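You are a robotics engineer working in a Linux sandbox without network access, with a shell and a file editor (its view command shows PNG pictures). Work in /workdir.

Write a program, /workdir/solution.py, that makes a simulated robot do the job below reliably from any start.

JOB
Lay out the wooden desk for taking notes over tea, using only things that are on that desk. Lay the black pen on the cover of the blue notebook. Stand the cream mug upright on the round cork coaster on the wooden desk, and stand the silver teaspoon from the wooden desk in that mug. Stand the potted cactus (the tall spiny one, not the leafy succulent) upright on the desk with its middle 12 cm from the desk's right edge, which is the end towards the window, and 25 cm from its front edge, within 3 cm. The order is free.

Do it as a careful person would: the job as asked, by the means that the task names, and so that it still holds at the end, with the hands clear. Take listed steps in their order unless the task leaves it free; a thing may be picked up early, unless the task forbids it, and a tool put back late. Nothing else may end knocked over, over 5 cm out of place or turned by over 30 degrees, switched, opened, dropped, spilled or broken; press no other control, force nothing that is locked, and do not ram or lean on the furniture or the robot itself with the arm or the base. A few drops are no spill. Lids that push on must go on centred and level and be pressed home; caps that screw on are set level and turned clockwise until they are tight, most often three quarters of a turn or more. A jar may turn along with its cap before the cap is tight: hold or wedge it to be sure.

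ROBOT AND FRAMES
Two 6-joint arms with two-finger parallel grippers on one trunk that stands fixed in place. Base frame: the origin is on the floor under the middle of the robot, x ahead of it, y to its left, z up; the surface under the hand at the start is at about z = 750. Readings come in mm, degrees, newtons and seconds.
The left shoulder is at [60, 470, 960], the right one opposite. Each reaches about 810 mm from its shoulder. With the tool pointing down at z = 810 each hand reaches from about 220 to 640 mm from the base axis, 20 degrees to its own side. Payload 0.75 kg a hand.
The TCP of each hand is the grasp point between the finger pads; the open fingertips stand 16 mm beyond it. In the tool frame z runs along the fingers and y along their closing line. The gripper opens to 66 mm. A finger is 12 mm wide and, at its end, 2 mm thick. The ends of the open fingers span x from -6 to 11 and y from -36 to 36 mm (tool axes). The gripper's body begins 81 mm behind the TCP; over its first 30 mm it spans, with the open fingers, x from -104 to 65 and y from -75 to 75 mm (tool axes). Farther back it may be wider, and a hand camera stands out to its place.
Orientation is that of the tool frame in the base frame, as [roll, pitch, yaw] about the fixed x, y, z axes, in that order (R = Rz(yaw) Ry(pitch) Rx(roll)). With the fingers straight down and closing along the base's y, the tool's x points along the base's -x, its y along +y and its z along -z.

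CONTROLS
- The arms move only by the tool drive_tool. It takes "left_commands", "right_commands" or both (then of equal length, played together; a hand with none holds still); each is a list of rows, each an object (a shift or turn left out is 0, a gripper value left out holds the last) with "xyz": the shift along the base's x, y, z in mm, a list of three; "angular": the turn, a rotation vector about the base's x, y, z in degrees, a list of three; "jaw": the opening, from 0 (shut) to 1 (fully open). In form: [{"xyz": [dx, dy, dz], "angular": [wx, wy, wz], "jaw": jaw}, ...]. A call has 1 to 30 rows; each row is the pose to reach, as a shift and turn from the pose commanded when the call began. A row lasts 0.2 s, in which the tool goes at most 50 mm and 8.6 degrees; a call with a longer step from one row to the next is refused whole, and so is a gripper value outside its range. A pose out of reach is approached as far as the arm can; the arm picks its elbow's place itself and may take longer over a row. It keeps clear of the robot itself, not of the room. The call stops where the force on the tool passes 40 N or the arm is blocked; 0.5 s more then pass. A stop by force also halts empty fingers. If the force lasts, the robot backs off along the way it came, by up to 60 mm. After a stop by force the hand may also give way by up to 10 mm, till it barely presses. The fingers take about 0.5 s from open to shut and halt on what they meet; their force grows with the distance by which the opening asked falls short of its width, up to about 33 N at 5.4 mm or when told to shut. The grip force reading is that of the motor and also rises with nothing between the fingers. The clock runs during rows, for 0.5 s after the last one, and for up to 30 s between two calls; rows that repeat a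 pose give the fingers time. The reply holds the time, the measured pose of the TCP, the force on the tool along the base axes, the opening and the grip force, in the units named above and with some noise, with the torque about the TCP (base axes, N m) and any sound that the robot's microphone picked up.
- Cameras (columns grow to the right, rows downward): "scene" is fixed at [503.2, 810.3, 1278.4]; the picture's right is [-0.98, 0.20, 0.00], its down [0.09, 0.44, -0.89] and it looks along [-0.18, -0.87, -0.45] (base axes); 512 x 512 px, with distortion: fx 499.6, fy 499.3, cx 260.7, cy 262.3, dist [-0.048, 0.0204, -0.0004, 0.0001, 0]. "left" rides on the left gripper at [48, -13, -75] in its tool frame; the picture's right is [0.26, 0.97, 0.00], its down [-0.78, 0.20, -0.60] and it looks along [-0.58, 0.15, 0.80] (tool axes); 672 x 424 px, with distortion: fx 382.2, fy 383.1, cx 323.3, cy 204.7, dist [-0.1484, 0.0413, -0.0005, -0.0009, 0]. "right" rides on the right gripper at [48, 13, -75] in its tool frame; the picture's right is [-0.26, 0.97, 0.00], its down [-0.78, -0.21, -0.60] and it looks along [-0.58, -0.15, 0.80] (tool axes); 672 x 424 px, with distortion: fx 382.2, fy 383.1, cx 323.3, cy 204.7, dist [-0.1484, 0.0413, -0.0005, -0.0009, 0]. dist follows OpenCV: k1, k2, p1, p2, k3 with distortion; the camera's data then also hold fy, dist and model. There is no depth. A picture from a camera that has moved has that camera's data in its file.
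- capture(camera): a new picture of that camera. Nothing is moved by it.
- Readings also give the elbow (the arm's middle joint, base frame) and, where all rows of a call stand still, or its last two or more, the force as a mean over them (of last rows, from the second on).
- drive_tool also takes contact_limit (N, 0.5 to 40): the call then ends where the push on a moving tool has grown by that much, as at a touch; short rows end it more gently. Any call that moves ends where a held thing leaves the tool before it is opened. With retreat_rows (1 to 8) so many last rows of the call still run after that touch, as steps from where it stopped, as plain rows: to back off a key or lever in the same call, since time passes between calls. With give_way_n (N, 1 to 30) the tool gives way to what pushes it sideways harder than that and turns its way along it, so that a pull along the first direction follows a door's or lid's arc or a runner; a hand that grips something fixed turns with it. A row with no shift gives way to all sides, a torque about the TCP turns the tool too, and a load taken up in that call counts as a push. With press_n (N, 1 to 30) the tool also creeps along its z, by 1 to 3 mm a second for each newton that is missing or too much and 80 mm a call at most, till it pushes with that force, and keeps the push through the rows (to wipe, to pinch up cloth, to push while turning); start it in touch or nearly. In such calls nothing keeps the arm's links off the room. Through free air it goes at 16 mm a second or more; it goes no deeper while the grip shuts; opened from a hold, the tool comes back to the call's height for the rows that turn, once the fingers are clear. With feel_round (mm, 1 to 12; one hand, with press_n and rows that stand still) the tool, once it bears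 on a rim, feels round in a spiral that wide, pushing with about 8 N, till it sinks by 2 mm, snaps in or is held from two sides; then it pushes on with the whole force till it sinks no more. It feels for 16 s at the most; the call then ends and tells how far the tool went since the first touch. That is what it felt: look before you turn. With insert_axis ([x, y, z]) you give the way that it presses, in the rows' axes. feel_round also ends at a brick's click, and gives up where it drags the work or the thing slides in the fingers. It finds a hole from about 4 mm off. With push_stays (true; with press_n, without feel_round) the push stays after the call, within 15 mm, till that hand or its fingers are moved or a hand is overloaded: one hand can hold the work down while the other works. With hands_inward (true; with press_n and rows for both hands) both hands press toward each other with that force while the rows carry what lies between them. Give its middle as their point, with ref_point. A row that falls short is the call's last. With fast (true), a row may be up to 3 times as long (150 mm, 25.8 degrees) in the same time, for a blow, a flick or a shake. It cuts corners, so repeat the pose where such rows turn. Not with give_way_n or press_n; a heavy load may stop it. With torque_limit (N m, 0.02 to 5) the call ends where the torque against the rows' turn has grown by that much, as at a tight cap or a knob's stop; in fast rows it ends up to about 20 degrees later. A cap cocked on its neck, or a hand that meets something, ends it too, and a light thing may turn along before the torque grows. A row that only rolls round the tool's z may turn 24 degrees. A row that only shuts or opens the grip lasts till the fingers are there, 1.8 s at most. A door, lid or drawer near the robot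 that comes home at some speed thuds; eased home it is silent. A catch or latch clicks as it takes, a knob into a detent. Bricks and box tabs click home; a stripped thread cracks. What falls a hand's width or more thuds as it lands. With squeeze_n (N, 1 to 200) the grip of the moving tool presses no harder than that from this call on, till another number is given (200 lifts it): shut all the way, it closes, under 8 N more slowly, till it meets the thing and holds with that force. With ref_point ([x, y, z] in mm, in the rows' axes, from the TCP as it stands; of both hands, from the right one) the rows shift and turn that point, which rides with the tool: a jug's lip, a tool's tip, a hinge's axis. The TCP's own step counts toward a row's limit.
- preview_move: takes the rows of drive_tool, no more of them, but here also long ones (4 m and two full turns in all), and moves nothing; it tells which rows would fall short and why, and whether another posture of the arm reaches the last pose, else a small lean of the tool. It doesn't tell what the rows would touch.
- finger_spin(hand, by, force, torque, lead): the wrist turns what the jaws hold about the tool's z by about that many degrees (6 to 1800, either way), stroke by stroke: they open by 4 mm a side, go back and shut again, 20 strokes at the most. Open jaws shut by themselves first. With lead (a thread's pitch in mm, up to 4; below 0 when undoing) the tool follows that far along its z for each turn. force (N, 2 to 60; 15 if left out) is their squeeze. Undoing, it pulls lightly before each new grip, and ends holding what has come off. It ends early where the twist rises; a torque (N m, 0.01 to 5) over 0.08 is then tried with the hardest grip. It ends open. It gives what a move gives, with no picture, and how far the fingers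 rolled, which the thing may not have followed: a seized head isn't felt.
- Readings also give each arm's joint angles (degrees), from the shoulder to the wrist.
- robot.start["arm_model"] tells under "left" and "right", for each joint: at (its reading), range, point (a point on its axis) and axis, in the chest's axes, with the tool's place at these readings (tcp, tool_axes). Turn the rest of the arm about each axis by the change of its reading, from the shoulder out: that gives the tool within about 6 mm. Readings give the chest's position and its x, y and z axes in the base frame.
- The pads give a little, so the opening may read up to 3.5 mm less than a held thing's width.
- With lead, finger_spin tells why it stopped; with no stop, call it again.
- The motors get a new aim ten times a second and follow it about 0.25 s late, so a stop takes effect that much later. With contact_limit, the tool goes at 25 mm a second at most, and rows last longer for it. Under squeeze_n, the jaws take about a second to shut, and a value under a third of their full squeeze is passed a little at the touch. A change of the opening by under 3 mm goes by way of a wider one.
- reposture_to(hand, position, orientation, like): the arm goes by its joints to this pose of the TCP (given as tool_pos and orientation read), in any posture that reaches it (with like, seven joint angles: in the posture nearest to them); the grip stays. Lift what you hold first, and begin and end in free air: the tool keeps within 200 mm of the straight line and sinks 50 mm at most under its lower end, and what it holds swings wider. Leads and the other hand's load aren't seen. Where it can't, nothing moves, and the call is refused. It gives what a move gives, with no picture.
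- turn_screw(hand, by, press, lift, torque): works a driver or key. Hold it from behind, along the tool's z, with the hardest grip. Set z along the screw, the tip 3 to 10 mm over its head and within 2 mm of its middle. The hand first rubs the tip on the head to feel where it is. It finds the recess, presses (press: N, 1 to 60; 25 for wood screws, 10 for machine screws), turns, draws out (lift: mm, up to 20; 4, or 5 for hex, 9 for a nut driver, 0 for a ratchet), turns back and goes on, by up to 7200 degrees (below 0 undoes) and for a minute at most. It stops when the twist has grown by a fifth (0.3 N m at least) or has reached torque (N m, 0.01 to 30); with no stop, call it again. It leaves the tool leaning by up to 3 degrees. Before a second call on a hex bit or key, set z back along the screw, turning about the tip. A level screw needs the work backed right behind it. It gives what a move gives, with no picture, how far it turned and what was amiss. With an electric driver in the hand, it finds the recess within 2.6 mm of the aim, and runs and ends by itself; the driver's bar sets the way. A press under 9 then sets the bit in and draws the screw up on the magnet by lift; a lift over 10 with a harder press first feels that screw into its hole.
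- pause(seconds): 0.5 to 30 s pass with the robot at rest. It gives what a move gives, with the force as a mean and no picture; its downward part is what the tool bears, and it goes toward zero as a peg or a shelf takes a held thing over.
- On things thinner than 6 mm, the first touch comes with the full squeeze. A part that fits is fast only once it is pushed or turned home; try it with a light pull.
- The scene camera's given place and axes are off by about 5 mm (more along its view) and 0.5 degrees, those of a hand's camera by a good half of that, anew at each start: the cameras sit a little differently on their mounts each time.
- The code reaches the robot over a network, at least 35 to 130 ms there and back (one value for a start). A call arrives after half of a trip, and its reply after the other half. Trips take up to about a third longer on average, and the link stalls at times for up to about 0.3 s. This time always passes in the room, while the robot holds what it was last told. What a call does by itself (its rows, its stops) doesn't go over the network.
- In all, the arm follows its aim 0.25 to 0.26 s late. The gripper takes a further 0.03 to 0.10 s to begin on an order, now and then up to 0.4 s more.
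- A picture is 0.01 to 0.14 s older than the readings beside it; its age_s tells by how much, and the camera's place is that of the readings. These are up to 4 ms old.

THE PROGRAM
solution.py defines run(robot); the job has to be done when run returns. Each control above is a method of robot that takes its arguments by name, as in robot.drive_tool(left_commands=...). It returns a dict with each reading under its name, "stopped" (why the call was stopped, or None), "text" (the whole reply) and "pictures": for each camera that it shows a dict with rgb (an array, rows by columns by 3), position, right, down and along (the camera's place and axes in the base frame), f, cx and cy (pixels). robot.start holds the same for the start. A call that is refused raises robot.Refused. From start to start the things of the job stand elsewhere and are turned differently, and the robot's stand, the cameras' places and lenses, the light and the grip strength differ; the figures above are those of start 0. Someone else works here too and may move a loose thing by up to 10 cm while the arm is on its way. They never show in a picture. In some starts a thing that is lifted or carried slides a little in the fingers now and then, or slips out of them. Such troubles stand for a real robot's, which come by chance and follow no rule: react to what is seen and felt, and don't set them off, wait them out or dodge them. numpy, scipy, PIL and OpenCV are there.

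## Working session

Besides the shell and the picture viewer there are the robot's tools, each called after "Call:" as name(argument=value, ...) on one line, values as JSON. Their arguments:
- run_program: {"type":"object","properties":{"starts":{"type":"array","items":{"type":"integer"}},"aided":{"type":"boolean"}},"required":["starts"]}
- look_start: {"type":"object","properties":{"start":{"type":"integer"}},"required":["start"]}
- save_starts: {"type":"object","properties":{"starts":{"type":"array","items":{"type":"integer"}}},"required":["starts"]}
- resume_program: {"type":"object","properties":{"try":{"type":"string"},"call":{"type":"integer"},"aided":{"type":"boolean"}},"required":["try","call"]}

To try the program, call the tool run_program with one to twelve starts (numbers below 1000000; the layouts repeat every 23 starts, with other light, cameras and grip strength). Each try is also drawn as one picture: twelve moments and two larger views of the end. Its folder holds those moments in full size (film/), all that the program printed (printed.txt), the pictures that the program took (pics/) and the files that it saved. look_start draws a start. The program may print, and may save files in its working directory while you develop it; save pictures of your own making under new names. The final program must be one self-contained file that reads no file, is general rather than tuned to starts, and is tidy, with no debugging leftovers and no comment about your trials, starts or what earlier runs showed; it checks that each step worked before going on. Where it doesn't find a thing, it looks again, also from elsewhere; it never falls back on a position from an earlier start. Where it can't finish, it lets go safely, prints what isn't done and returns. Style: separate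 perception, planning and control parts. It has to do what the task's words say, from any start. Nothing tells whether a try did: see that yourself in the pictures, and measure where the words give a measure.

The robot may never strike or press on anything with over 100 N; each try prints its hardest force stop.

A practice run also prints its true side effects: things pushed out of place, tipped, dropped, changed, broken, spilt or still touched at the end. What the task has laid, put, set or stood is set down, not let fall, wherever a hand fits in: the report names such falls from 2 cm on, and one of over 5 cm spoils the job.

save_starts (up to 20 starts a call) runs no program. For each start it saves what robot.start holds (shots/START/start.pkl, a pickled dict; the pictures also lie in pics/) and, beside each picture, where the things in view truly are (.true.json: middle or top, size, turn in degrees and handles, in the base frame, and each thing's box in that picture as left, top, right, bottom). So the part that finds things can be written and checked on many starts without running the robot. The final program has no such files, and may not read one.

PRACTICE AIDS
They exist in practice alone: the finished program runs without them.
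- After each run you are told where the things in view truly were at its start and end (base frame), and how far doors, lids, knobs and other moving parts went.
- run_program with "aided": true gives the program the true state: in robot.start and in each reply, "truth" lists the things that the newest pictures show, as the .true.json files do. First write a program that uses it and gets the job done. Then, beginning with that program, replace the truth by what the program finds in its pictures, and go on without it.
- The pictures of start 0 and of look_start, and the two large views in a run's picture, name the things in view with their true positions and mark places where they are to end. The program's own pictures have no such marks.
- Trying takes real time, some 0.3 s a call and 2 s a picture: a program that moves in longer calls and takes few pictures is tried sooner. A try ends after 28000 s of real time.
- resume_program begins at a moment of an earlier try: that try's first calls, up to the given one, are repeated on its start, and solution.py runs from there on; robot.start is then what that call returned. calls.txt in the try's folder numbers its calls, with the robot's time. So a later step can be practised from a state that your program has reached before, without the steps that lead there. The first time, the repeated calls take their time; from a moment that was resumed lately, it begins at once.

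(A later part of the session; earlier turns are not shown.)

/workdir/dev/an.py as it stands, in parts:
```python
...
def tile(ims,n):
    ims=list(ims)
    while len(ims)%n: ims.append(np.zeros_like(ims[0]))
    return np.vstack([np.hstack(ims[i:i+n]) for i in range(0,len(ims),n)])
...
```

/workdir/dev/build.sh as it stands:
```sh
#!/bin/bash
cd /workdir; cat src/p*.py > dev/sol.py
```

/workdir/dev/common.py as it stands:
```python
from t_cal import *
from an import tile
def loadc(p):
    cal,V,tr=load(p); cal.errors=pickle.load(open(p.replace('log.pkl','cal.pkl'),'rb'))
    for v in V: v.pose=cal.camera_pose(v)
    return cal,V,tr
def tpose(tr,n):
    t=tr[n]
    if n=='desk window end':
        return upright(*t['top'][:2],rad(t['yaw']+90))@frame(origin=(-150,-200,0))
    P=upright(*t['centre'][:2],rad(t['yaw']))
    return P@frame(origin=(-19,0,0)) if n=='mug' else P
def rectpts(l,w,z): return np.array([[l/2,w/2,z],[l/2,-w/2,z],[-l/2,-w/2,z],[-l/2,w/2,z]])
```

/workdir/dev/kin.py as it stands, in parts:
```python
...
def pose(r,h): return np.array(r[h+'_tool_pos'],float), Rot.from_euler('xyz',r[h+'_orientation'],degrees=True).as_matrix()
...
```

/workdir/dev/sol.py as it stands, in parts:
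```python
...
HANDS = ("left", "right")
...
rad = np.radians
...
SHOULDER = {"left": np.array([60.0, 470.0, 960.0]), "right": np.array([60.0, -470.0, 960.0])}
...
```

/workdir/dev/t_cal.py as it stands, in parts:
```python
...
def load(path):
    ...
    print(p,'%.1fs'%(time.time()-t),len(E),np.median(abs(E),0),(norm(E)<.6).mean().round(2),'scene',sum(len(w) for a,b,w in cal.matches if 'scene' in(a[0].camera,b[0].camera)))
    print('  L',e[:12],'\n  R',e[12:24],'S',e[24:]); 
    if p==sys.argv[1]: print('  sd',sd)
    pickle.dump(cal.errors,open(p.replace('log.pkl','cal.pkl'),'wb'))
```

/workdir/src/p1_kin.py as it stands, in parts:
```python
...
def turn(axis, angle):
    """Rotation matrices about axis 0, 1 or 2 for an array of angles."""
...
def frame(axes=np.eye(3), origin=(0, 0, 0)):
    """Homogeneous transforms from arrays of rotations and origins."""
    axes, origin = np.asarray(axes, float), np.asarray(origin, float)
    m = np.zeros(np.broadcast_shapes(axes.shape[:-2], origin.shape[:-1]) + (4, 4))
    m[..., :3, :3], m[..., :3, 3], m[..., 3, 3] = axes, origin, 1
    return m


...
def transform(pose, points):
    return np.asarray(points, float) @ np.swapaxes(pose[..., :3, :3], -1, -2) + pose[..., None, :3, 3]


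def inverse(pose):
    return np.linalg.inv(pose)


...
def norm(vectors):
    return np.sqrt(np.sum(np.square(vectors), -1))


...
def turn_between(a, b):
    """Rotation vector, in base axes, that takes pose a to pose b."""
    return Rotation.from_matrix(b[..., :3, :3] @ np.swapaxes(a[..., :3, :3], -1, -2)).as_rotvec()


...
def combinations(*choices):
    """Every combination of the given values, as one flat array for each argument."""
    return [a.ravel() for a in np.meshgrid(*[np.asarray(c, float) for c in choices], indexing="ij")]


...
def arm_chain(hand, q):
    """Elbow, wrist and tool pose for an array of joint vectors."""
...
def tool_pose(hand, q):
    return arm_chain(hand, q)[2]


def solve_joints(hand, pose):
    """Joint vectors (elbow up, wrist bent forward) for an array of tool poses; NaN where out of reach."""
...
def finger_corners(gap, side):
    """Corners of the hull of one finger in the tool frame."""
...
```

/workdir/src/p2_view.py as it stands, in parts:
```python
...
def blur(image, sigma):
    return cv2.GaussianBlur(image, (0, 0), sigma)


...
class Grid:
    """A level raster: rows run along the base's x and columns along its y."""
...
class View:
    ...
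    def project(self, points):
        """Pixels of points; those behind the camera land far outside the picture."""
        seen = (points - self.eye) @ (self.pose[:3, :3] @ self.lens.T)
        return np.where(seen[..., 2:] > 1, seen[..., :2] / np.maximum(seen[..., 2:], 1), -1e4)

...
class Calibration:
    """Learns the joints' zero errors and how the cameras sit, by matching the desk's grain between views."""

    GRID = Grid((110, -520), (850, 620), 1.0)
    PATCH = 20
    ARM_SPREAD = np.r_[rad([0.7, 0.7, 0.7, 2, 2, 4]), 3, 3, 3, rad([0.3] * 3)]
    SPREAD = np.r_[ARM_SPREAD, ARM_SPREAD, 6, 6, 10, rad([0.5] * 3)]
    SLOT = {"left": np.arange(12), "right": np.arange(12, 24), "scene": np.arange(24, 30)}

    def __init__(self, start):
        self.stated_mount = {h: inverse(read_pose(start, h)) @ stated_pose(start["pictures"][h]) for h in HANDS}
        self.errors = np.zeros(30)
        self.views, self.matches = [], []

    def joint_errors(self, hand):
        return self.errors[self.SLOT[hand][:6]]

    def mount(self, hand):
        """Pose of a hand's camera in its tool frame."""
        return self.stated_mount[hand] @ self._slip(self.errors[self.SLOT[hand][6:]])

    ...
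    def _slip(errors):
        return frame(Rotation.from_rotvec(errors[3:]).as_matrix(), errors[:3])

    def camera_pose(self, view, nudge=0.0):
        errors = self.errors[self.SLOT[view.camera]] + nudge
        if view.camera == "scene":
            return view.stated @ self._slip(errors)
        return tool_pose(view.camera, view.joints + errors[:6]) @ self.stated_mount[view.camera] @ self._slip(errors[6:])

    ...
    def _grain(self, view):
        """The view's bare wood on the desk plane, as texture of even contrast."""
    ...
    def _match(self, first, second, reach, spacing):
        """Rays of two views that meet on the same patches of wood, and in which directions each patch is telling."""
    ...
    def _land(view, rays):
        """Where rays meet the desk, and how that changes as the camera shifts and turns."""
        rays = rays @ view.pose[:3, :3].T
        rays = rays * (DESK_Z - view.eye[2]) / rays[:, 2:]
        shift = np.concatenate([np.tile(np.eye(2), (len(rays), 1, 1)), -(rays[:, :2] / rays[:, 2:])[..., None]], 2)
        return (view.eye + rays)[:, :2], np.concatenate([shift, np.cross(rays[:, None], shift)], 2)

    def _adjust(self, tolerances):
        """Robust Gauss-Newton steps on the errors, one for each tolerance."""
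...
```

View /workdir/view/a.png

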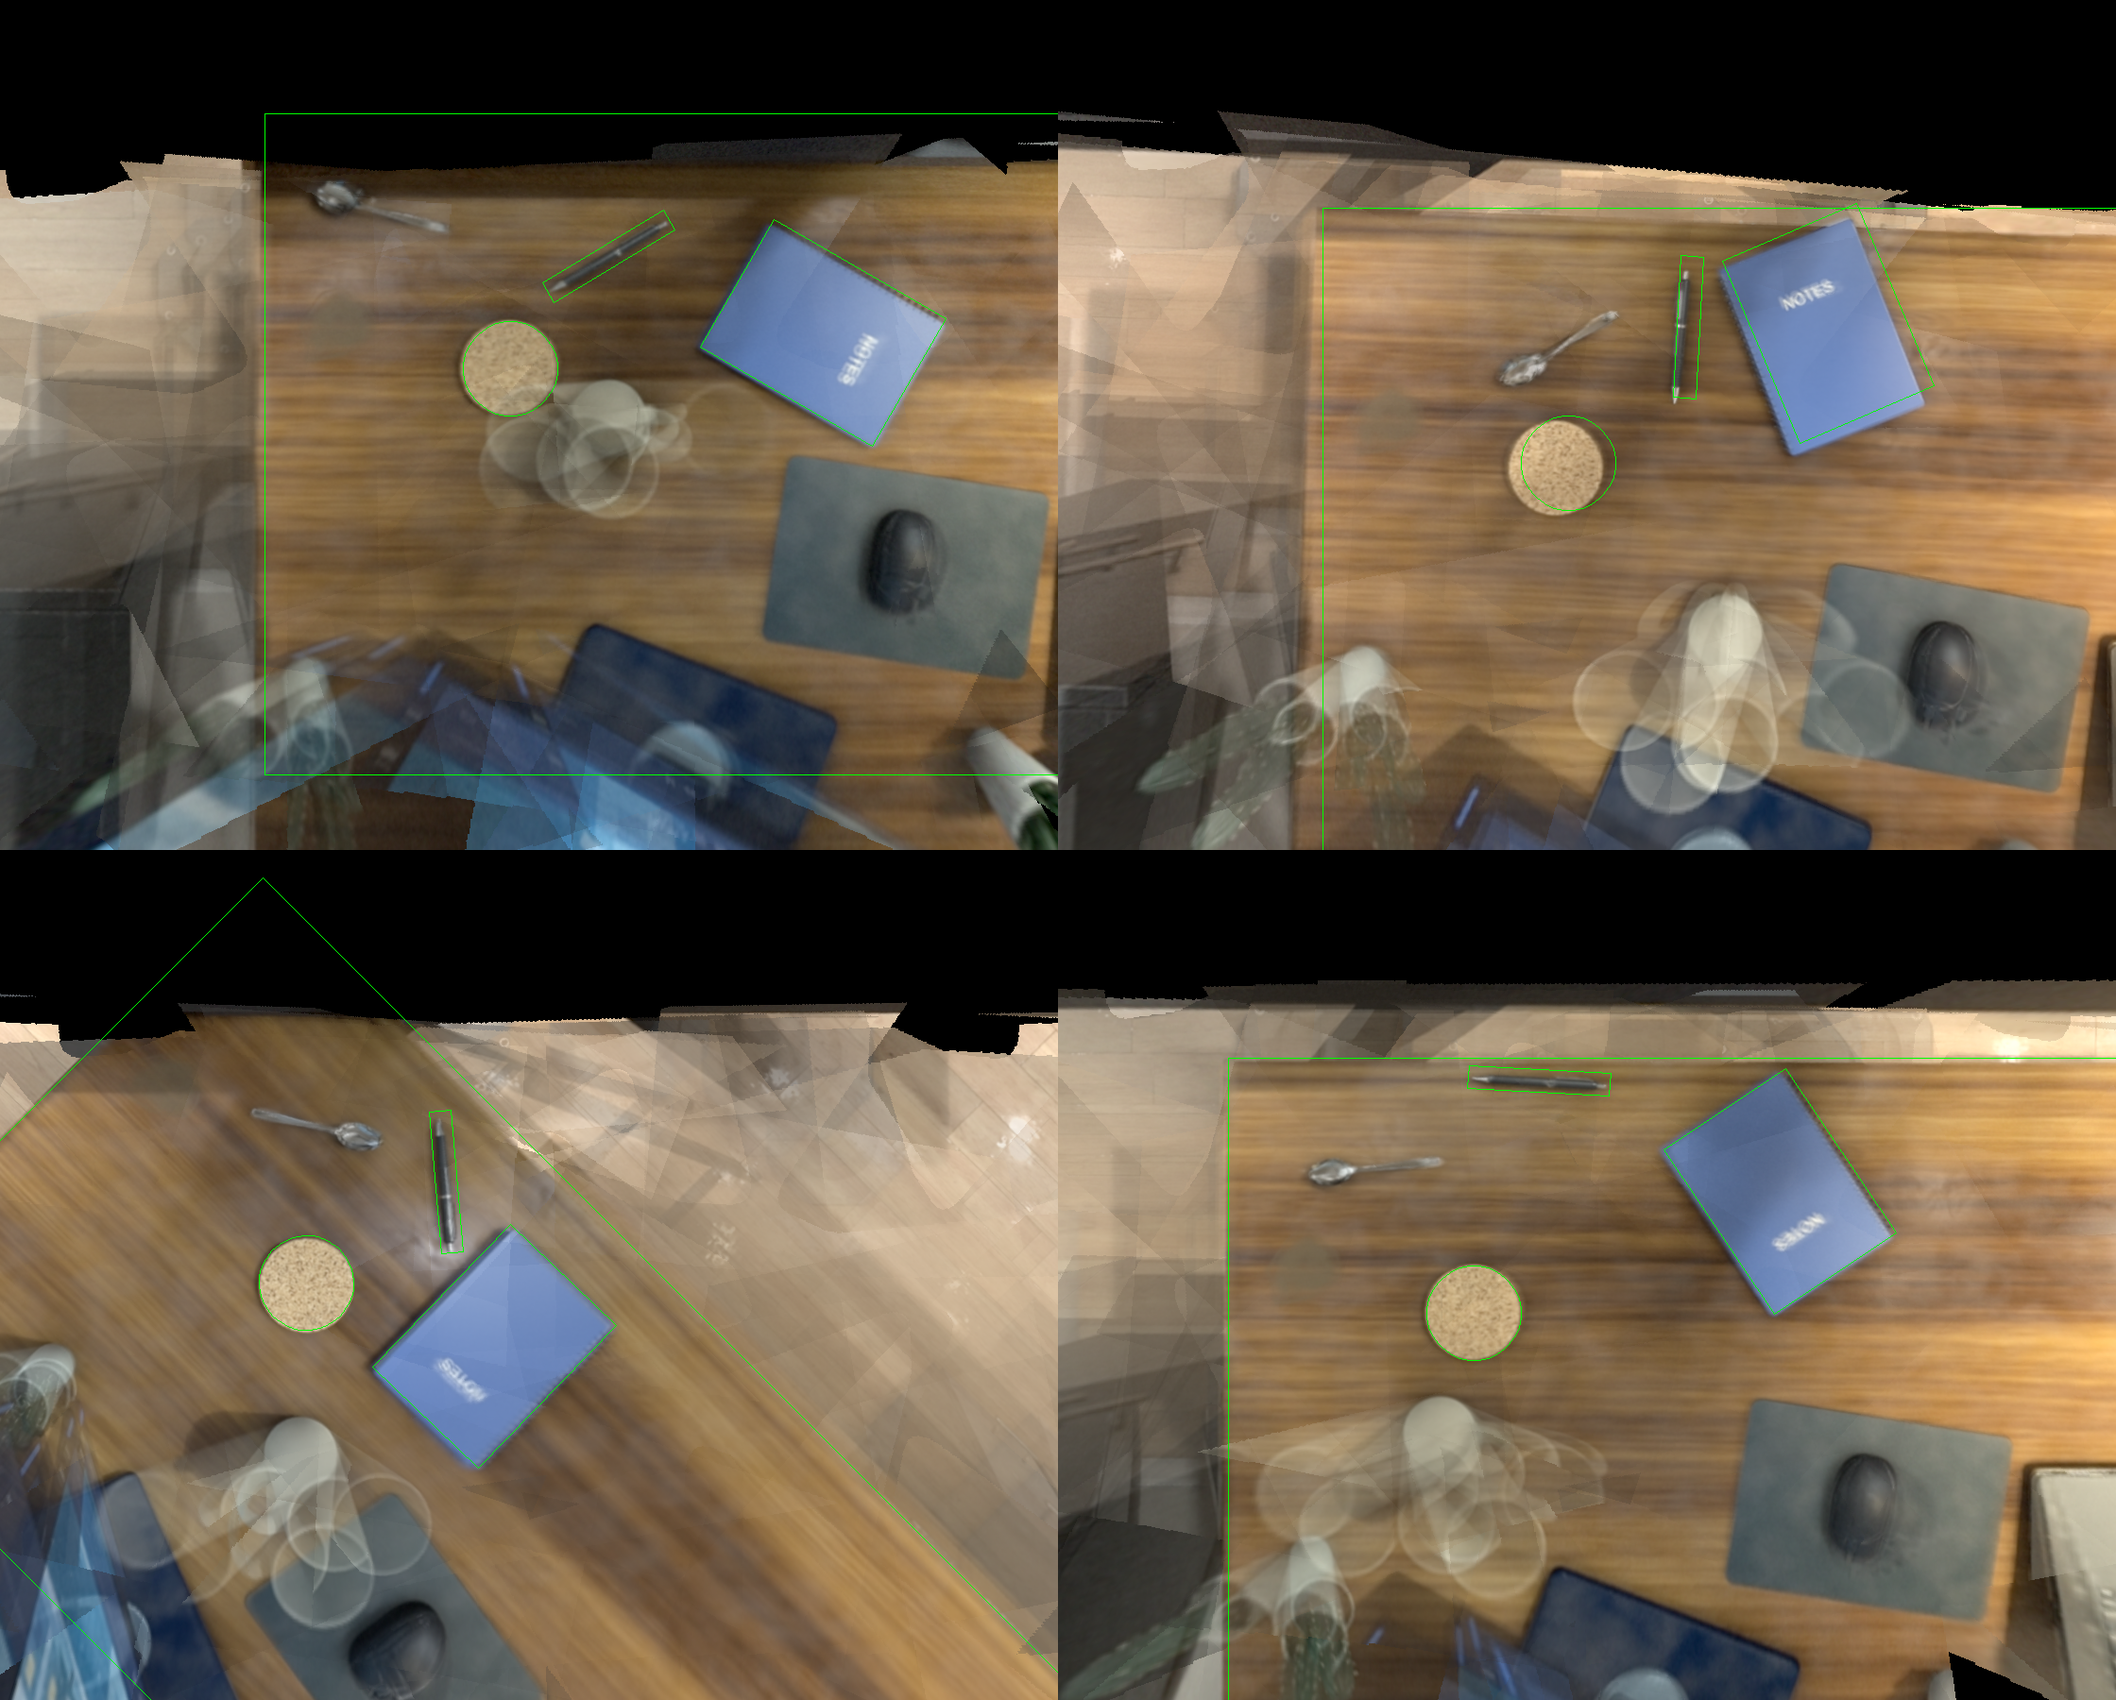

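```bash
cd /workdir && cat > dev/t2.py <<'E'
from common import *
u=np.r_[[57.3]*6,1,1,1,[57.3]*3]; u=np.r_[u,u,u[6:]]
cal,V,tr=loadc(sys.argv[1]); cal.views=V
for it in range(4):
    g=[cal._grain(v) for v in V]
    cal.matches=[m for a,b in itertools.combinations(g,2) for m in cal._match(a,b,10,30)]
    cal._adjust([3,3,2,2,1,1,.5,.5,.5,.5])
    E=np.vstack([np.einsum('nij,nj->ni',w,cal._land(*a)[0]-cal._land(*b)[0]) for a,b,w in cal.matches])
    print(len(E),np.median(abs(E),0),(norm(E)<.6).mean().round(2),cal.errors*u)
log,start=pickle.load(open(sys.argv[1],'rb'))
print(start['text']); print(tr['desk window end'])
for c,s,r in log[::3]: print(s['chest position'],s['chest axes'])
E
python3 dev/t2.py runs/008_start8/log.pkl
```

```text
4387 [ 0.21  0.18] 0.69 [ -2.19   0.82  -0.80   1.20  -5.60   2.07   1.41  -2.28  -8.19  -0.09  -0.24  -0.18  -2.76  -0.57   0.85   2.87   1.53   4.15   1.57   0.24   1.00   0.00   0.09   0.08 -41.97  -2.57  12.15   0.04
   1.46   0.70]
4379 [ 0.22  0.18] 0.69 [ -2.19   0.82  -0.80   1.20  -5.60   2.06   1.42  -2.27  -8.19  -0.09  -0.24  -0.18  -2.76  -0.57   0.85   2.87   1.53   4.15   1.56   0.22   1.00  -0.00   0.09   0.08 -41.79  -2.54  12.33   0.03
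   1.45   0.71]
4377 [ 0.21  0.18] 0.69 [ -2.19   0.82  -0.80   1.20  -5.60   2.06   1.42  -2.28  -8.19  -0.09  -0.24  -0.18  -2.76  -0.57   0.85   2.87   1.53   4.15   1.56   0.21   1.00  -0.00   0.09   0.08 -41.92  -2.50  12.28   0.04
   1.45   0.70]
4379 [ 0.21  0.18] 0.69 [ -2.19   0.82  -0.80   1.20  -5.60   2.06   1.42  -2.27  -8.19  -0.09  -0.24  -0.18  -2.76  -0.57   0.85   2.87   1.52   4.15   1.56   0.22   1.00  -0.00   0.09   0.08 -41.78  -2.48  12.37   0.04
   1.45   0.71]
time: 0.0
left_tool_pos: [317.9, 157.1, 1081.5]
left_orientation: [179.5, -0.4, 180.0]
left_force: [-1.0, 1.2, -1.3]
left_moment: [-0.05, -0.05, 0.01]
left_finger_gap: 65.9
left_gripper_force: 0.0
left_joint angles: [50.5, 9.8, 0.0, 73.3, 0.0, 97.5, 50.4]
left_elbow: [129.9, 385.0, 1244.9]
right_tool_pos: [341.4, -698.8, 1019.3]
right_orientation: [178.7, -1.6, 179.9]
right_force: [-0.4, 0.2, -0.5]
right_moment: [-0.12, -0.05, -0.02]
right_finger_gap: 65.9
right_gripper_force: 0.0
right_joint angles: [-39.1, 2.5, 0.0, 94.8, 0.0, 84.9, -39.1]
right_elbow: [115.9, -516.0, 1256.9]
chest position: [0.0, -0.1, 959.9]
chest axes: [[1.0, 0.0, 0.0], [0.0, 1.0, 0.0], [0.0, 0.0, 1.0]]
{'name': 'desk window end', 'top': [370.0, -80.0, 750.0], 'size': [360.0, 240.0], 'yaw': -90.0}
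[0.0, -0.1, 959.9] [[1.0, 0.0, 0.0], [0.0, 1.0, 0.0], [0.0, 0.0, 1.0]]
[0.0, -0.1, 959.9] [[1.0, 0.0, 0.0], [0.0, 1.0, 0.0], [0.0, 0.0, 1.0]]
[0.0, -0.1, 959.9] [[1.0, 0.0, 0.0], [0.0, 1.0, 0.0], [0.0, 0.0, 1.0]]
[0.0, -0.1, 959.9] [[1.0, 0.0, 0.0], [0.0, 1.0, 0.0], [0.0, 0.0, 1.0]]
[0.0, -0.1, 959.9] [[1.0, 0.0, 0.0], [0.0, 1.0, 0.0], [0.0, 0.0, 1.0]]
```

```bash
cd /workdir && cat > dev/t3.py <<'E'
# free-pose bundle adjustment of all survey starts together in the desk frame (dev only)
from common import *
import copy
class Ref: pass
GD=Grid((-40,-40),(740,1100),1.)
Calibration.GRID=GD
def desk_views(st):
    cal,V,tr=loadc(f'runs/008_start{st}/log.pkl'); D=tpose(tr,'desk window end'); D[2,3]=0
    for v in V: v.pose=inverse(D)@v.pose
    return cal,V,tr,D
ref=Ref(); ref.pose=frame(origin=(0,0,1750)); ref.eye=ref.pose[:3,3]
def fit(cal,v,R,reaches):
    for reach in reaches:
        m=cal._match(cal._grain(v),R,reach,24)
        if not m: return None
        (a,b,w),=m; pb=cal._land(*b)[0]
        for tol in ([10,5,3,2,1,1] if reach>8 else [1,.5,.3,.3]):
            pa,J=cal._land(*a); e=np.einsum('nij,nj->ni',w,pa-pb)/tol; t=1/(1+(e**2).sum(1))
            J=((w@J)/tol*t[:,None,None]).reshape(-1,6); H=J.T@J+np.diag(1/np.array([10,10,10,.03,.03,.03])**2)
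            d=-np.linalg.solve(H,J.T@(e*t[:,None]).ravel())
            v.pose=frame(Rotation.from_rotvec(d[3:]).as_matrix()@v.pose[:3,:3],v.eye+d[:3])
    return H,len(w),np.median(norm(e))*tol
S=W=0
cal,V,tr,D=desk_views(11)
for v in V:
    if v.camera!='scene': _,g,m=cal._grain(v); S=S+g; W=W+m
def mk(S,W):
    g=S/(W+1e-3); m=(W>0).astype('f'); return ref,(g/np.sqrt(blur(g*g,6)/(blur(m,6)+1e-3)+1e-3)).astype('f'),m
out={}
for st in [2,9,12,4,10,6,7,3,5,1,8,11]:
    R=mk(S,W); cal,V,tr,D=desk_views(st); o=[]
    for v in V:
        f=fit(cal,v,R,(24,5,3))
        if f is None or f[1]<15 or f[2]>.5: continue
        o.append((v.camera,v.joints,v.stated,D@v.pose,f[0],cal.stated_mount.get(v.camera)))
        if v.camera!='scene': _,g,m=cal._grain(v); S=S+g; W=W+m
    out[st]=(o,D); print(st,len(o),flush=True)
pickle.dump(out,open('dev/truth_poses.pkl','wb')); pickle.dump(mk(S,W)[1:],open('dev/refgrain.pkl','wb'))
E
python3 dev/t3.py && cat > dev/t4.py <<'E'
from common import *
T=pickle.load(open('dev/truth_poses.pkl','rb'))
for st in (8,1):
  for h in HANDS:
    print(st,h)
    for c,q,st_,P,H,M in T[st][0]:
        if c!=h: continue
        A=st_@inverse(M); B=P@inverse(M); sd=np.sqrt(np.diag(np.linalg.inv(H)))[:3].max()
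        print(np.degrees(q).round().astype(int),'dq',np.degrees(solve_joints(h,B)-q),'dp',B[:3,3]-A[:3,3],'dR',np.degrees(turn_between(A,B)),'%.1f'%sd)
E
python3 dev/t4.py
```

```text
2 17
9 15
12 17
4 17
10 17
6 16
7 17
3 16
5 17
1 16
8 16
11 16
8 left
[-51  10  73   0  97 -51] dq [-2.67 -2.15  1.93  1.09 -5.50 -0.54] dp [ -6.45 -16.59   5.87] dR [-3.84 -4.38 -2.05] 0.2
[ -4  -6 108  -5  66 147] dq [-0.18 -2.43  1.31  1.58 -4.51  1.84] dp [  7.28   3.70  11.45] dR [ 1.65 -5.87 -1.96] 0.2
[-21  -7  87  24 110  90] dq [-0.93 -2.15  0.93  1.25 -3.97  1.75] dp [ 5.78 -1.26  6.53] dR [-0.33 -4.34 -3.89] 0.3
[-26  -3  87   5  88  69] dq [-0.87 -2.89  2.27  1.24 -4.78  1.35] dp [ 2.06 -2.71  9.11] dR [-0.97 -5.37 -2.55] 0.3
[-32 -13 112   4  64 -13] dq [-2.69 -3.51  2.62  2.01 -4.56 -0.67] dp [-5.35 -9.42 10.48] dR [-1.56 -5.52 -2.77] 0.4
[-47  12  74  -7 101 -18] dq [-1.97 -2.65  2.49  0.69 -5.71  0.11] dp [ -4.40 -12.62   4.35] dR [-3.92 -4.38 -1.36] 0.3
[-40  13  72 -25 115 -56] dq [-1.94 -2.28  1.69  0.49 -5.97 -0.01] dp [ -3.35 -15.61   1.22] dR [-3.72 -4.73  0.57] 0.5
[ -42   15   65    1   87 -107] dq [-2.42 -1.86  1.66  1.85 -5.51 -0.23] dp [ -2.22 -17.27  11.18] dR [-2.62 -5.39 -2.09] 0.3
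8 right
[   4   -6  109    4   66 -147] dq [-1.64  2.44 -2.39  3.13  2.09  3.04] dp [ 6.30  0.20 -2.08] dR [ 3.55  2.61 -5.06] 0.3
[ 21  -6  87 -24 110 -91] dq [-2.23  2.25 -2.26  2.67  1.53  2.53] dp [ 5.04 -0.62 -3.55] dR [ 1.88  1.20 -4.69] 1.5
[ 27  -3  87  -6  88 -68] dq [-2.28  2.02 -2.15  3.21  2.00  2.49] dp [ 4.84 -1.65 -2.61] dR [ 2.39  3.05 -4.56] 0.2
[ 32 -13 112  -4  64  13] dq [-2.76  2.14 -1.84  3.79  1.40  1.72] dp [ 6.91 -1.76 -3.58] dR [ 2.83  3.55 -5.06] 0.7
[  47   12   74    7  101   18] dq [-2.55  1.80 -2.52  2.84  2.81  2.38] dp [ 7.73 -3.98  2.38] dR [-0.03  3.44 -4.25] 0.3
[  39   12   72   25  115   57] dq [-2.44  2.33 -3.15  2.73  3.30  2.91] dp [10.28 -4.25  5.36] dR [-0.87  3.50 -3.14] 1.0
[ 42  15  64  -2  87 107] dq [-2.65  2.10 -3.10  3.38  2.69  2.16] dp [ 9.27 -5.82 -1.42] dR [ 1.76  3.77 -4.14] 1.0
1 left
[-60  18  59   0 104 -60] dq [ 0.97  0.63 -1.92 -0.63  1.84 -2.51] dp [ 4.24  3.16  4.94] dR [ 0.20  0.77  3.31] 0.3
[ -4  -6 108  -4  66 147] dq [ 0.64  1.47 -2.29 -0.49  1.65 -2.76] dp [ 6.14  1.89  3.01] dR [-1.01  1.10  3.29] 0.2
[-21  -6  87  24 110  90] dq [ 0.94  1.44 -2.41 -0.32  1.35 -2.29] dp [ 4.88  1.42  3.90] dR [-0.15 -0.56  3.49] 0.4
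[-27  -3  87   5  88  69] dq [ 1.03  1.13 -2.08 -0.59  1.63 -2.39] dp [ 4.53  3.01  3.47] dR [-0.62  0.82  3.48] 0.3
[-32 -14 112   4  63 -13] dq [ 0.98  0.56 -1.16 -0.79  1.14 -2.28] dp [ 3.05  2.29  2.48] dR [-1.05  1.09  3.33] 0.7
[-47  12  74  -7 101 -18] dq [ 0.99  0.82 -2.12 -0.52  2.01 -2.57] dp [ 4.81  2.63  5.53] dR [ 0.65  0.81  3.21] 0.4
[-40  12  72 -25 116 -57] dq [ 0.94  1.29 -2.74 -0.61  2.30 -2.99] dp [ 6.22  2.16  6.15] dR [ 1.57  1.01  2.47] 0.6
[ -42   16   64    2   87 -107] dq [ 0.74  1.30 -2.63 -0.67  2.00 -2.75] dp [ 4.43  1.28  3.04] dR [-0.56  1.31  3.34] 0.3
1 right
[   4   -6  108    4   66 -146] dq [ 2.93  2.28 -2.16 -6.01  1.16  3.69] dp [ 7.36  0.39 -3.21] dR [-5.23  0.82  0.56] 0.7
[ 21  -6  87 -23 110 -91] dq [ 1.84  2.85 -2.64 -5.50  1.40  2.49] dp [12.79 -1.51  6.04] dR [-5.62 -1.77 -1.83] 2.0
[ 26  -2  87  -5  88 -69] dq [ 1.73  2.67 -2.65 -5.56  1.35  2.36] dp [12.38 -2.42 -0.38] dR [-5.12 -1.51 -1.32] 0.4
[ 32 -13 112  -4  63  13] dq [ 1.35  2.80 -2.58 -5.63  1.40  2.11] dp [13.73 -2.54 -0.47] dR [-4.93 -1.51  0.07] 1.4
[  47   12   74    8  101   18] dq [ 0.74  2.62 -3.22 -5.51  2.29  1.38] dp [14.50 -4.36 -3.49] dR [-5.17 -3.00 -0.81] 0.4
[  39   12   73   25  115   56] dq [ 1.02  2.49 -2.99 -5.59  2.35  1.75] dp [11.15 -5.32 -7.43] dR [-6.28 -2.30 -0.11] 1.3
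[ 42  15  64  -2  87 107] dq [ 1.08  2.53 -3.19 -5.23  2.23  1.70] dp [10.58 -2.59 -2.87] dR [-4.45 -2.16 -1.69] 1.3
```

```bash
cd /workdir && cat > dev/t5.py <<'E'
from common import *
T=pickle.load(open('dev/truth_poses.pkl','rb'))
def grav(h,q):
    R1=turn(2,q[0]); s=SHOULDER[h]; e,w,P=arm_chain(h,q); R3=R1@turn(1,q[1]+q[2]); R4=R3@turn(2,q[3]); R=P[:3,:3]
    ms=[(0.8,s+(e-s)*.68),(0.74,e+(w-e)*.65),(0.85,w+R@[-12,0,85])]
    ax=[(s,R1[:,1],0),(e,R1[:,1],1),(w,R3[:,2],2),(w,R4[:,1],2),(w,R[:,2],2)]
    return np.array([0]+[sum(np.cross(c-o,[0,0,-9.81e-3*m])@a for m,c in ms[k:]) for o,a,k in ax])
slip=lambda a: Calibration._slip(np.r_[a[:3],rad(a[3:6])])
for mode in sys.argv[1:]:
  print('==',mode); tot=[]
  for st in (8,1,3,5,11,2):
    for h in HANDS:
        Dk=T[st][1]; R=Dk[:3,:3]
        D=[(q,M,P,np.linalg.cholesky(np.linalg.inv(np.linalg.inv(H)+np.diag([.02]*3+[5e-5]*3)**2)).T,grav(h,q)) for c,q,s,P,H,M in T[st][0] if c==h]
        def res(x,raw=False):
            o=[]
            for q,M,P,L,g in D:
                qq=q+rad(x[:6]); y=x[12:]
                if mode=='flex': qq=qq+rad(y*g)
                if mode=='play': qq=qq+rad(y*np.tanh(g*20))
                if mode=='gain': qq=qq+rad(y*(q-rad([0,0,90,0,90,0])))
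                C=tool_pose(h,qq)@M@slip(x[6:12])
                if mode=='base': B=frame(origin=SHOULDER[h]); C=B@slip(y*[3,3,3,1,1,0])@inverse(B)@C
                e=np.r_[(C[:3,3]-P[:3,3])@R,turn_between(P,C)@R]
                o.append(e if raw else L@e)
            if raw: return np.array(o)
            return np.r_[np.ravel(o),x/np.r_[2,2,2,3,3,4,3,3,3,.3,.3,.3,[3]*6]]
        f=least_squares(res,np.zeros(18)); tot.append(f.cost)
        print(st,h[0],'%6.0f'%f.cost,f.x[:9],f.x[12:])
  print(np.sum(tot))
E
python3 dev/t5.py none flex gain base play
```

```text
== none
8 l  14762 [-1.07 -2.32  1.96  0.89 -5.21  1.18  0.47 -3.85 -3.92] [ 0.00  0.00  0.00  0.00  0.00  0.00]
8 r   6350 [-1.72  2.11 -2.10  2.60  1.91  3.10 -1.93  0.43 -2.59] [ 0.00  0.00  0.00  0.00  0.00  0.00]
1 l   1789 [ 0.51  1.03 -1.26 -0.27  0.85 -2.88  1.67  1.02 -3.78] [ 0.00  0.00  0.00  0.00  0.00  0.00]
1 r   1900 [ 1.46  2.12 -1.86 -5.59  1.07  2.08 -1.59  3.09 -0.89] [ 0.00  0.00  0.00  0.00  0.00  0.00]
3 l   1659 [-1.10  1.24 -1.06  4.46 -0.06 -3.27  1.42  1.36 -0.65] [ 0.00  0.00  0.00  0.00  0.00  0.00]
3 r   2612 [ 0.02  1.85 -1.76 -1.40  1.21 -3.27 -0.48 -0.30 -5.53] [ 0.00  0.00  0.00  0.00  0.00  0.00]
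5 l   6531 [-0.26  1.85 -1.59  2.79  1.59  4.09  4.62  4.08 -5.45] [ 0.00  0.00  0.00  0.00  0.00  0.00]
5 r   4188 [ 0.73  1.75 -1.55 -3.67  0.67  1.99  1.48  3.19 -4.65] [ 0.00  0.00  0.00  0.00  0.00  0.00]
11 l    150 [ 0.27  0.22 -0.46 -0.41 -0.66 -1.46 -1.50  0.79 -0.77] [ 0.00  0.00  0.00  0.00  0.00  0.00]
11 r     67 [ 0.69  0.43 -0.41 -2.07 -1.42 -0.91  0.17  1.20 -2.64] [ 0.00  0.00  0.00  0.00  0.00  0.00]
2 l   3352 [ 0.75  0.90 -0.80 -0.31  0.55  1.76  0.59  3.42 -4.19] [ 0.00  0.00  0.00  0.00  0.00  0.00]
2 r   6616 [-0.16  2.66 -2.67 -1.05  2.34 -0.59 -1.81  1.81  5.62] [ 0.00  0.00  0.00  0.00  0.00  0.00]
49976.09599523047
== flex
8 l   6829 [-1.14 -2.83 17.29  1.07 -5.00  1.07 -1.47 -5.61 -4.36] [ 0.00  0.12 -4.04  1.75  5.22  1.30]
8 r   3147 [ -1.76   3.15 -11.15   2.73   1.53   3.21  -0.78   2.81  -5.28] [-0.00 -0.15  2.43 -1.44 -4.14 11.02]
1 l    987 [ 0.52  1.34 -3.22 -0.34  1.15 -2.88  1.37  0.90 -1.77] [-0.00 -0.06  0.43 -0.23 -0.11  0.24]
1 r    504 [  1.42   2.65 -11.85  -5.48   1.24   2.13  -0.84   4.54   0.18] [ 0.00 -0.10  2.55 -0.76 -3.30 -1.04]
3 l   1015 [-1.09  1.73 -4.55  4.39 -0.16 -3.28  1.57  2.39 -1.72] [ 0.00 -0.06  0.92 -0.55 -1.64 -0.81]
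3 r   1052 [-0.04  2.62 -8.71 -1.27  1.37 -3.25  0.44  0.80 -5.10] [-0.00 -0.12  1.75 -0.69 -2.54  5.06]
5 l   2103 [ -0.25   2.08 -10.68   2.61   2.06   4.02   2.87   3.97  -1.22] [-0.00 -0.10  2.25 -0.69 -1.89 -0.95]
5 r   1657 [ 0.78  2.34 -8.61 -3.60  0.65  2.04  1.70  4.39 -4.51] [ 0.00 -0.11  1.84 -0.75 -2.60 -3.07]
11 l    125 [ 0.27  0.35 -0.25 -0.42 -0.73 -1.46 -1.35  1.09 -1.52] [-0.00 -0.01 -0.05 -0.13 -0.12 -0.08]
11 r     56 [ 0.69  0.33 -0.83 -2.07 -1.39 -0.91  0.11  1.11 -2.19] [ 0.00  0.01  0.11  0.12 -0.06 -0.34]
2 l    973 [ 0.72  1.64 -7.12 -0.42  0.56  1.69  0.93  4.38 -4.53] [-0.00 -0.08  1.59 -0.96 -2.17 -2.05]
2 r   2916 [ -0.25   3.67 -11.77  -0.93   2.27  -0.64  -1.31   4.09   4.45] [-0.00 -0.16  2.37 -1.63 -3.56  3.72]
21362.592108632616
== gain
8 l   8918 [-0.27 -2.67  2.23  0.93 -5.32  1.39  0.49 -4.31 -3.51] [ 1.05  0.87 -0.11 -0.22 -0.43  0.18]
8 r   3838 [-0.98  2.61 -2.37  2.62  1.96  3.21 -2.16  0.72 -4.70] [-1.05 -0.10  0.49  0.35  0.72 -0.15]
1 l    919 [ 0.33  1.13 -1.69 -0.33  1.21 -2.89  1.00  0.20 -2.16] [-0.31 -0.62 -0.17 -0.01 -0.18 -0.05]
1 r    274 [ 2.18  2.49 -2.75 -5.56  1.82  2.11 -1.24  1.55  1.27] [-1.04 -0.54  0.12 -0.35  0.19 -0.19]
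3 l    780 [-1.29  1.47 -0.80  4.45 -0.41 -3.43  1.52  3.32 -2.67] [-0.13 -0.36  0.20  0.23  0.59 -0.06]
3 r   1164 [ 0.54  2.15 -2.35 -1.35  1.66 -3.21 -0.18 -0.90 -4.56] [-0.74 -0.52  0.17 -0.00  0.28 -0.10]
5 l   2222 [-0.80  2.02 -1.99  2.70  1.87  3.86  2.16  3.53 -3.68] [-0.67 -1.25 -0.22 -0.05  0.05 -0.16]
5 r   1041 [ 1.34  2.06 -1.55 -3.65  0.54  2.13  1.96  3.85 -5.92] [-0.81 -0.83  0.11  0.04  0.66 -0.15]
11 l    102 [ 0.28  0.26 -0.36 -0.41 -0.77 -1.48 -1.14  1.33 -1.49] [ 0.05  0.12  0.14  0.09  0.15 -0.00]
11 r     57 [ 0.71  0.41 -0.40 -2.07 -1.42 -0.90  0.20  1.16 -2.53] [-0.02 -0.07 -0.05 -0.05 -0.01 -0.00]
2 l   1065 [ 0.32  1.43 -1.03 -0.39  0.51  1.58  0.19  3.85 -5.59] [-0.54 -0.43  0.21  0.30  0.45 -0.11]
2 r   3499 [-0.00  3.31 -2.45 -1.06  1.89 -0.40 -1.79  4.35  1.71] [ 0.05 -0.77  0.70  0.90  1.25 -0.07]
23879.342662570434
== base
8 l    238 [-0.16 -0.19 -0.46  1.12 -5.47  2.00  0.82 -1.70 -7.68] [-5.24 -0.48 -0.07  0.28  0.43  0.00]
8 r     33 [-0.63  0.10  0.31  2.72  1.68  4.10  1.70  0.58  0.64] [ 5.02 -1.20 -0.04  0.43 -0.09  0.00]
1 l     89 [ 0.20 -0.07 -0.67 -0.29  1.11 -3.19  0.48  0.11 -2.96] [ 1.89  0.08 -0.20 -0.03  0.39  0.00]
1 r     31 [ 1.76 -0.63 -0.18 -5.28  1.60  2.37 -0.77  0.44  1.87] [ 3.94  1.35 -0.59 -0.56  0.48  0.00]
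3 l     97 [-1.10  0.21 -0.07  4.25 -0.03 -3.33  2.41  0.23  0.94] [ 1.40 -1.53  0.17  0.37 -0.18  0.00]
3 r     26 [ 0.60 -0.39 -0.07 -1.23  1.42 -2.73  1.96 -1.28 -2.74] [ 3.85  0.01 -0.13 -0.06  0.39  0.00]
5 l    140 [-0.83 -0.57 -0.20  2.73  2.11  3.46  1.91  2.02 -2.94] [ 3.66 -0.84 -0.49  0.14  0.59  0.00]
5 r    116 [ 0.96  0.10  0.32 -3.24  0.67  2.25  1.88  0.81 -2.28] [ 3.25  1.15  0.15 -0.36 -0.39  0.00]
11 l    101 [ 0.31  0.53 -0.51 -0.40 -0.72 -1.42 -1.14  0.88 -0.75] [-0.23 -0.10  0.16 -0.10 -0.18  0.00]
11 r     28 [ 0.68 -0.08 -0.21 -2.03 -1.40 -0.90  0.21  0.77 -2.49] [ 0.33  0.23  0.10 -0.25  0.24  0.00]
2 l     31 [ 0.32  0.24  0.19 -0.47  0.64  1.28 -0.45  1.55 -2.14] [ 2.50 -0.03  0.32 -0.19 -0.22  0.00]
2 r     51 [ 0.39  0.09 -0.46 -0.91  2.38 -0.10  0.96 -0.57  9.21] [ 4.11  0.14 -0.08 -0.08  0.25  0.00]
982.8223308801449
== play
8 l  13569 [-1.14 -0.75  0.57  0.95 -5.22  1.10 -0.16 -3.85 -4.12] [ 0.00 -1.56  1.39  0.11 -0.06  0.07]
8 r   4808 [-1.72  0.74 -0.54  2.56  1.53  3.21 -1.45  1.93 -6.30] [-0.00  1.66 -1.23 -0.18 -0.14  0.47]
1 l   1570 [ 0.61  0.28 -0.42 -0.33  1.00 -2.78  1.67  0.35 -2.44] [-0.00  0.62 -0.94 -0.02  0.08 -0.02]
1 r   1697 [ 1.42  0.73 -0.55 -5.61  0.91  2.07 -1.86  3.90 -3.58] [ 0.00  1.68 -1.22 -0.12 -0.09  0.12]
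3 l   1327 [-1.15  0.44 -0.28  4.48 -0.26 -3.35  1.79  2.48 -2.60] [ 0.00  1.01 -0.65 -0.05 -0.09 -0.03]
3 r   2492 [-0.04  0.56 -0.52 -1.38  1.14 -3.28 -0.05 -0.17 -6.22] [ 0.00  1.36 -1.18 -0.05 -0.02  0.19]
5 l   6000 [-0.11  0.51 -0.55  2.69  1.80  4.23  4.15  3.17 -3.82] [-0.00  1.19 -1.22 -0.05  0.12 -0.08]
5 r   3537 [ 0.80  0.61 -0.42 -3.72  0.42  2.07  1.05  4.42 -6.94] [-0.00  1.37 -0.95 -0.08 -0.09 -0.15]
11 l    117 [ 0.24  0.09 -0.13 -0.40 -0.73 -1.49 -1.25  1.17 -1.46] [-0.00  0.20 -0.28 -0.01 -0.03 -0.01]
11 r     60 [ 0.69  0.13 -0.13 -2.07 -1.39 -0.91  0.14  1.13 -2.48] [ 0.00  0.29 -0.30  0.01  0.00 -0.01]
2 l   2685 [ 0.78  0.31 -0.24 -0.34  0.47  1.78  1.05  3.60 -4.90] [ 0.00  0.71 -0.54 -0.11  0.01 -0.11]
2 r   5829 [-0.17  0.91 -0.76 -1.11  2.05 -0.56 -1.85  2.82  2.74] [-0.00  1.99 -1.65 -0.15 -0.10  0.13]
43690.984626457706
```

```bash
cd /workdir && python3 - <<'E'
s=open('src/p2_view.py').read()
s=s.replace('''    ARM_SPREAD = np.r_[rad([0.7, 0.7, 0.7, 2, 2, 4]), 3, 3, 3, rad([0.3] * 3)]
    SPREAD = np.r_[ARM_SPREAD, ARM_SPREAD, 6, 6, 10, rad([0.5] * 3)]
    SLOT = {"left": np.arange(12), "right": np.arange(12, 24), "scene": np.arange(24, 30)}
''','''    ARM_SPREAD = np.r_[rad([0.8, 0.5, 0.5, 2.5, 2.5, 3]),   # joint zeros
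                       2, 2, 5, rad([0.3, 0.3, 0.3]),       # the camera on its mount
                       6, 4, 1.5, rad([0.3, 0.3, 0.01])]    # the arm on the trunk
    SPREAD = np.r_[ARM_SPREAD, ARM_SPREAD, 4, 4, 8, rad([0.4] * 3)]
    SLOT = {"left": np.arange(18), "right": np.arange(18, 36), "scene": np.arange(36, 42)}
''')
s=s.replace("np.zeros(30)","np.zeros(len(self.SPREAD))")
s=s.replace("self.SLOT[hand][6:]])","self.SLOT[hand][6:12]])")
s=s.replace('''        return tool_pose(view.camera, view.joints + errors[:6]) @ self.stated_mount[view.camera] @ self._slip(errors[6:])''','''        foot = frame(origin=SHOULDER[view.camera])
        return (foot @ self._slip(errors[12:]) @ inverse(foot) @ tool_pose(view.camera, view.joints + errors[:6])
                @ self.stated_mount[view.camera] @ self._slip(errors[6:12]))''')
open('src/p2_view.py','w').write(s)
s=open('dev/t_cal.py').read()
s=s.replace("u=np.r_[u,u,u[6:]]","u=np.r_[u,u[6:],u,u[6:],u[6:]]").replace("e[:12],'\\n  R',e[12:24],'S',e[24:]","e[:17],'\\n  R',e[18:35],'S',e[36:]")
open('dev/t_cal.py','w').write(s)
E
dev/build.sh; python3 dev/t_cal.py runs/008_start{1..12}/log.pkl runs/005_start0/log.pkl 2>&1 | head -38
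cat > dev/t6.py <<'E'
from common import *
out=[]
for st in (2,8,12,9,1,5):
    cal,V,tr=loadc(f'runs/008_start{st}/log.pkl')
    for h in HANDS:
        vs=[v for v in V if v.camera==h]; v=vs[0]
        im=np.mean([(x.rgb/255.)**.5*300 for x in vs],0).clip(0,255).astype(np.uint8); T=v.pose@inverse(cal.mount(h))
        im=cv2.resize(im,None,fx=2,fy=2)
        for s in(-1,1):
            P=v.project(transform(T,finger_corners(66,s)))
            cv2.polylines(im,[cv2.convexHull(np.round(P*2+.5).astype(np.int32))],True,(0,255,0),1)
        out.append(np.hstack([im[160:560,300:600],im[160:560,880:1180]]))
cv2.imwrite('view/a.png',tile(out,3)[...,::-1])
E
python3 dev/t6.py
```

```text
runs/008_start1/log.pkl 5.7s 2732 [ 0.27  0.16] 0.71 scene 550
  L [ 0.04 -0.05 -0.65 -0.29  1.08 -3.17  0.66  0.32 -3.09 -0.02 -0.00 -0.06  0.41 -1.87 -0.60  0.06  0.28] 
  R [ 1.52 -0.18 -0.36 -5.33  1.53  2.32 -0.98  0.43  1.58 -0.01 -0.08 -0.01  3.03  2.33 -0.59 -0.43  0.41] S [-1.58 -2.72 -1.01  0.11 -0.06 -0.07]
  sd [ 0.17  0.06  0.04  0.01  0.02  0.30  0.29  0.18  0.08  0.02  0.18  0.24  4.57  2.67  0.41  0.03  0.04  0.01  0.18  0.15  0.06  0.01  0.04  0.30  0.30  0.20  0.09  0.02  0.18  0.24  3.12  2.66  0.55
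  0.07  0.08  0.01  3.50  0.72  3.03  0.02  0.17  0.04]
runs/008_start2/log.pkl 5.4s 3157 [ 0.12  0.10] 0.93 scene 744
  L [ 0.27  0.14  0.26 -0.49  0.60  1.27 -0.38  1.31 -2.17  0.07  0.01  0.03  0.59 -0.78  1.79 -0.06 -0.15] 
  R [ 0.31 -0.03 -0.41 -0.90  2.41 -0.10  0.71 -0.18  9.32  0.02 -0.12 -0.11  4.16  0.60 -0.91 -0.09  0.24] S [-2.08  1.10  3.41  0.58  0.02 -0.44]
runs/008_start3/log.pkl 5.2s 2561 [ 0.18  0.12] 0.84 scene 361
  L [-1.30  0.15 -0.05  4.26 -0.07 -3.28  2.33  0.02  0.78 -0.13  0.11 -0.02 -1.55 -0.65  0.72  0.49 -0.20] 
  R [ 0.37 -0.34 -0.10 -1.24  1.43 -2.71  2.01 -1.48 -2.76 -0.15 -0.11 -0.16  2.43  1.02 -0.55 -0.03  0.36] S [ 0.24 -0.67  1.26 -0.05  0.12 -0.54]
runs/008_start4/log.pkl 6.6s 4840 [ 0.15  0.11] 0.91 scene 962
  L [ 1.23 -0.41 -0.43 -4.06  0.22  1.23  0.20 -0.08  1.93 -0.07  0.11  0.09 -0.25  3.14  0.65 -0.29  0.75] 
  R [ 0.20 -0.46 -0.10 -0.46 -2.32  0.14  0.93  2.11  0.54 -0.09  0.17  0.10 -7.40 -2.31 -0.03 -0.24  0.47] S [-3.30  1.17 -3.51  0.14 -0.30  0.04]
runs/008_start5/log.pkl 5.1s 2902 [ 0.12  0.16] 0.86 scene 173
  L [-1.06 -0.56 -0.12  2.68  2.12  3.51  2.96  3.29 -3.02 -0.13 -0.16 -0.15  4.93 -3.54 -3.57  0.17  0.36] 
  R [ 0.71 -0.09  0.41 -3.18  0.67  2.27  1.78  1.33 -2.20  0.07 -0.06 -0.06  0.09  4.33 -1.52 -0.46 -0.39] S [ 1.99 -3.09 -0.91 -0.12 -0.33  0.31]
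runs/008_start6/log.pkl 4.9s 2502 [ 0.16  0.10] 0.9 scene 217
  L [ 0.91 -0.06  0.12 -3.41  1.07 -4.48 -0.74  1.63  4.03 -0.22  0.07  0.01  9.06  1.57  0.97 -0.27  0.07] 
  R [-0.09  0.17 -0.18 -0.43 -2.42  0.38  1.73  2.22 -3.47 -0.15 -0.17 -0.17 -6.03 -1.25 -0.37  0.07 -0.05] S [ 1.38 -2.39 -3.57 -0.23  0.02  0.00]
runs/008_start7/log.pkl 4.7s 2580 [ 0.16  0.10] 0.88 scene 221
  L [-0.06 -0.03  0.27  0.03 -1.15  5.45  2.08  0.07  2.08  0.13 -0.09 -0.05 -4.73  1.31  2.09  0.13 -0.10] 
  R [-0.44  0.07 -0.11  1.83  4.08 -2.36  1.53 -1.04  2.42 -0.01 -0.15 -0.18 10.00 -1.56 -0.98  0.43 -0.11] S [-1.58 -5.24 -2.65 -0.20 -0.15  0.59]
runs/008_start8/log.pkl 6.5s 4084 [ 0.17  0.16] 0.85 scene 506
  L [ -0.40  -0.46  -0.36   1.11  -5.54   1.98   0.35  -2.23  -7.80  -0.08  -0.15  -0.09 -16.63  -0.23   0.27   0.51   0.61] 
  R [-0.92  0.05  0.41  2.75  1.68  4.10  1.35  0.60  0.81  0.09  0.10  0.09  9.91 -1.22 -0.48  0.43 -0.16] S [-3.11  2.34 -0.65  0.04 -0.15 -0.16]
runs/008_start9/log.pkl 5.1s 2712 [ 0.08  0.08] 0.92 scene 361
  L [-0.39  0.06 -0.36  0.94 -0.28 -1.45  1.05  1.74 -6.16  0.07  0.25  0.14 -1.53  0.25  0.22  0.09  0.13] 
  R [-0.43 -0.04  0.22  0.98 -1.20  3.40  2.67 -0.38  3.07 -0.05  0.06  0.03 -3.01 -0.30 -0.18  0.14 -0.02] S [ 1.90 -2.99 -3.99 -0.44 -0.16  0.25]
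runs/008_start10/log.pkl 7.3s 5220 [ 0.19  0.14] 0.82 scene 1210
  L [-0.15  0.64 -0.20  0.54 -0.70  1.61 -1.13  1.64 -0.27 -0.35  0.19  0.19 -1.06  0.17  1.91 -0.08 -0.33] 
  R [ 0.20  0.34  0.12 -0.75 -0.01 -3.04 -1.03 -0.87 -2.71 -0.02  0.15  0.10  1.68  1.06  0.03 -0.15 -0.47] S [  0.17  -3.58 -11.46  -0.62   0.06   0.28]
runs/008_start11/log.pkl 4.9s 2559 [ 0.10  0.10] 0.94 scene 149
  L [ 0.22  0.65 -0.51 -0.39 -0.75 -1.42 -1.02  0.51 -0.75 -0.02  0.06  0.05 -2.68 -0.83  1.37 -0.11 -0.17] 
  R [ 0.54 -0.18 -0.20 -2.01 -1.35 -0.92  0.03  0.74 -2.45 -0.15  0.11  0.07 -2.47  1.36  0.10 -0.29  0.31] S [-2.26 -1.66 -0.61  0.29 -0.06 -0.16]
runs/008_start12/log.pkl 6.4s 4318 [ 0.15  0.10] 0.88 scene 463
  L [ 0.34 -0.37  0.24 -0.50 -0.48  0.92  0.30  0.37  1.80 -0.18  0.10  0.08 -2.45 -0.33  1.23  0.07  0.24] 
  R [ -0.52  -0.46  -0.01   2.08   1.12  -0.47   0.64   3.46 -10.04   0.12   0.20   0.12   4.40  -1.26  -1.44   0.15   0.50] S [ 0.31 -2.48  2.24 -0.06  0.21  0.27]
```

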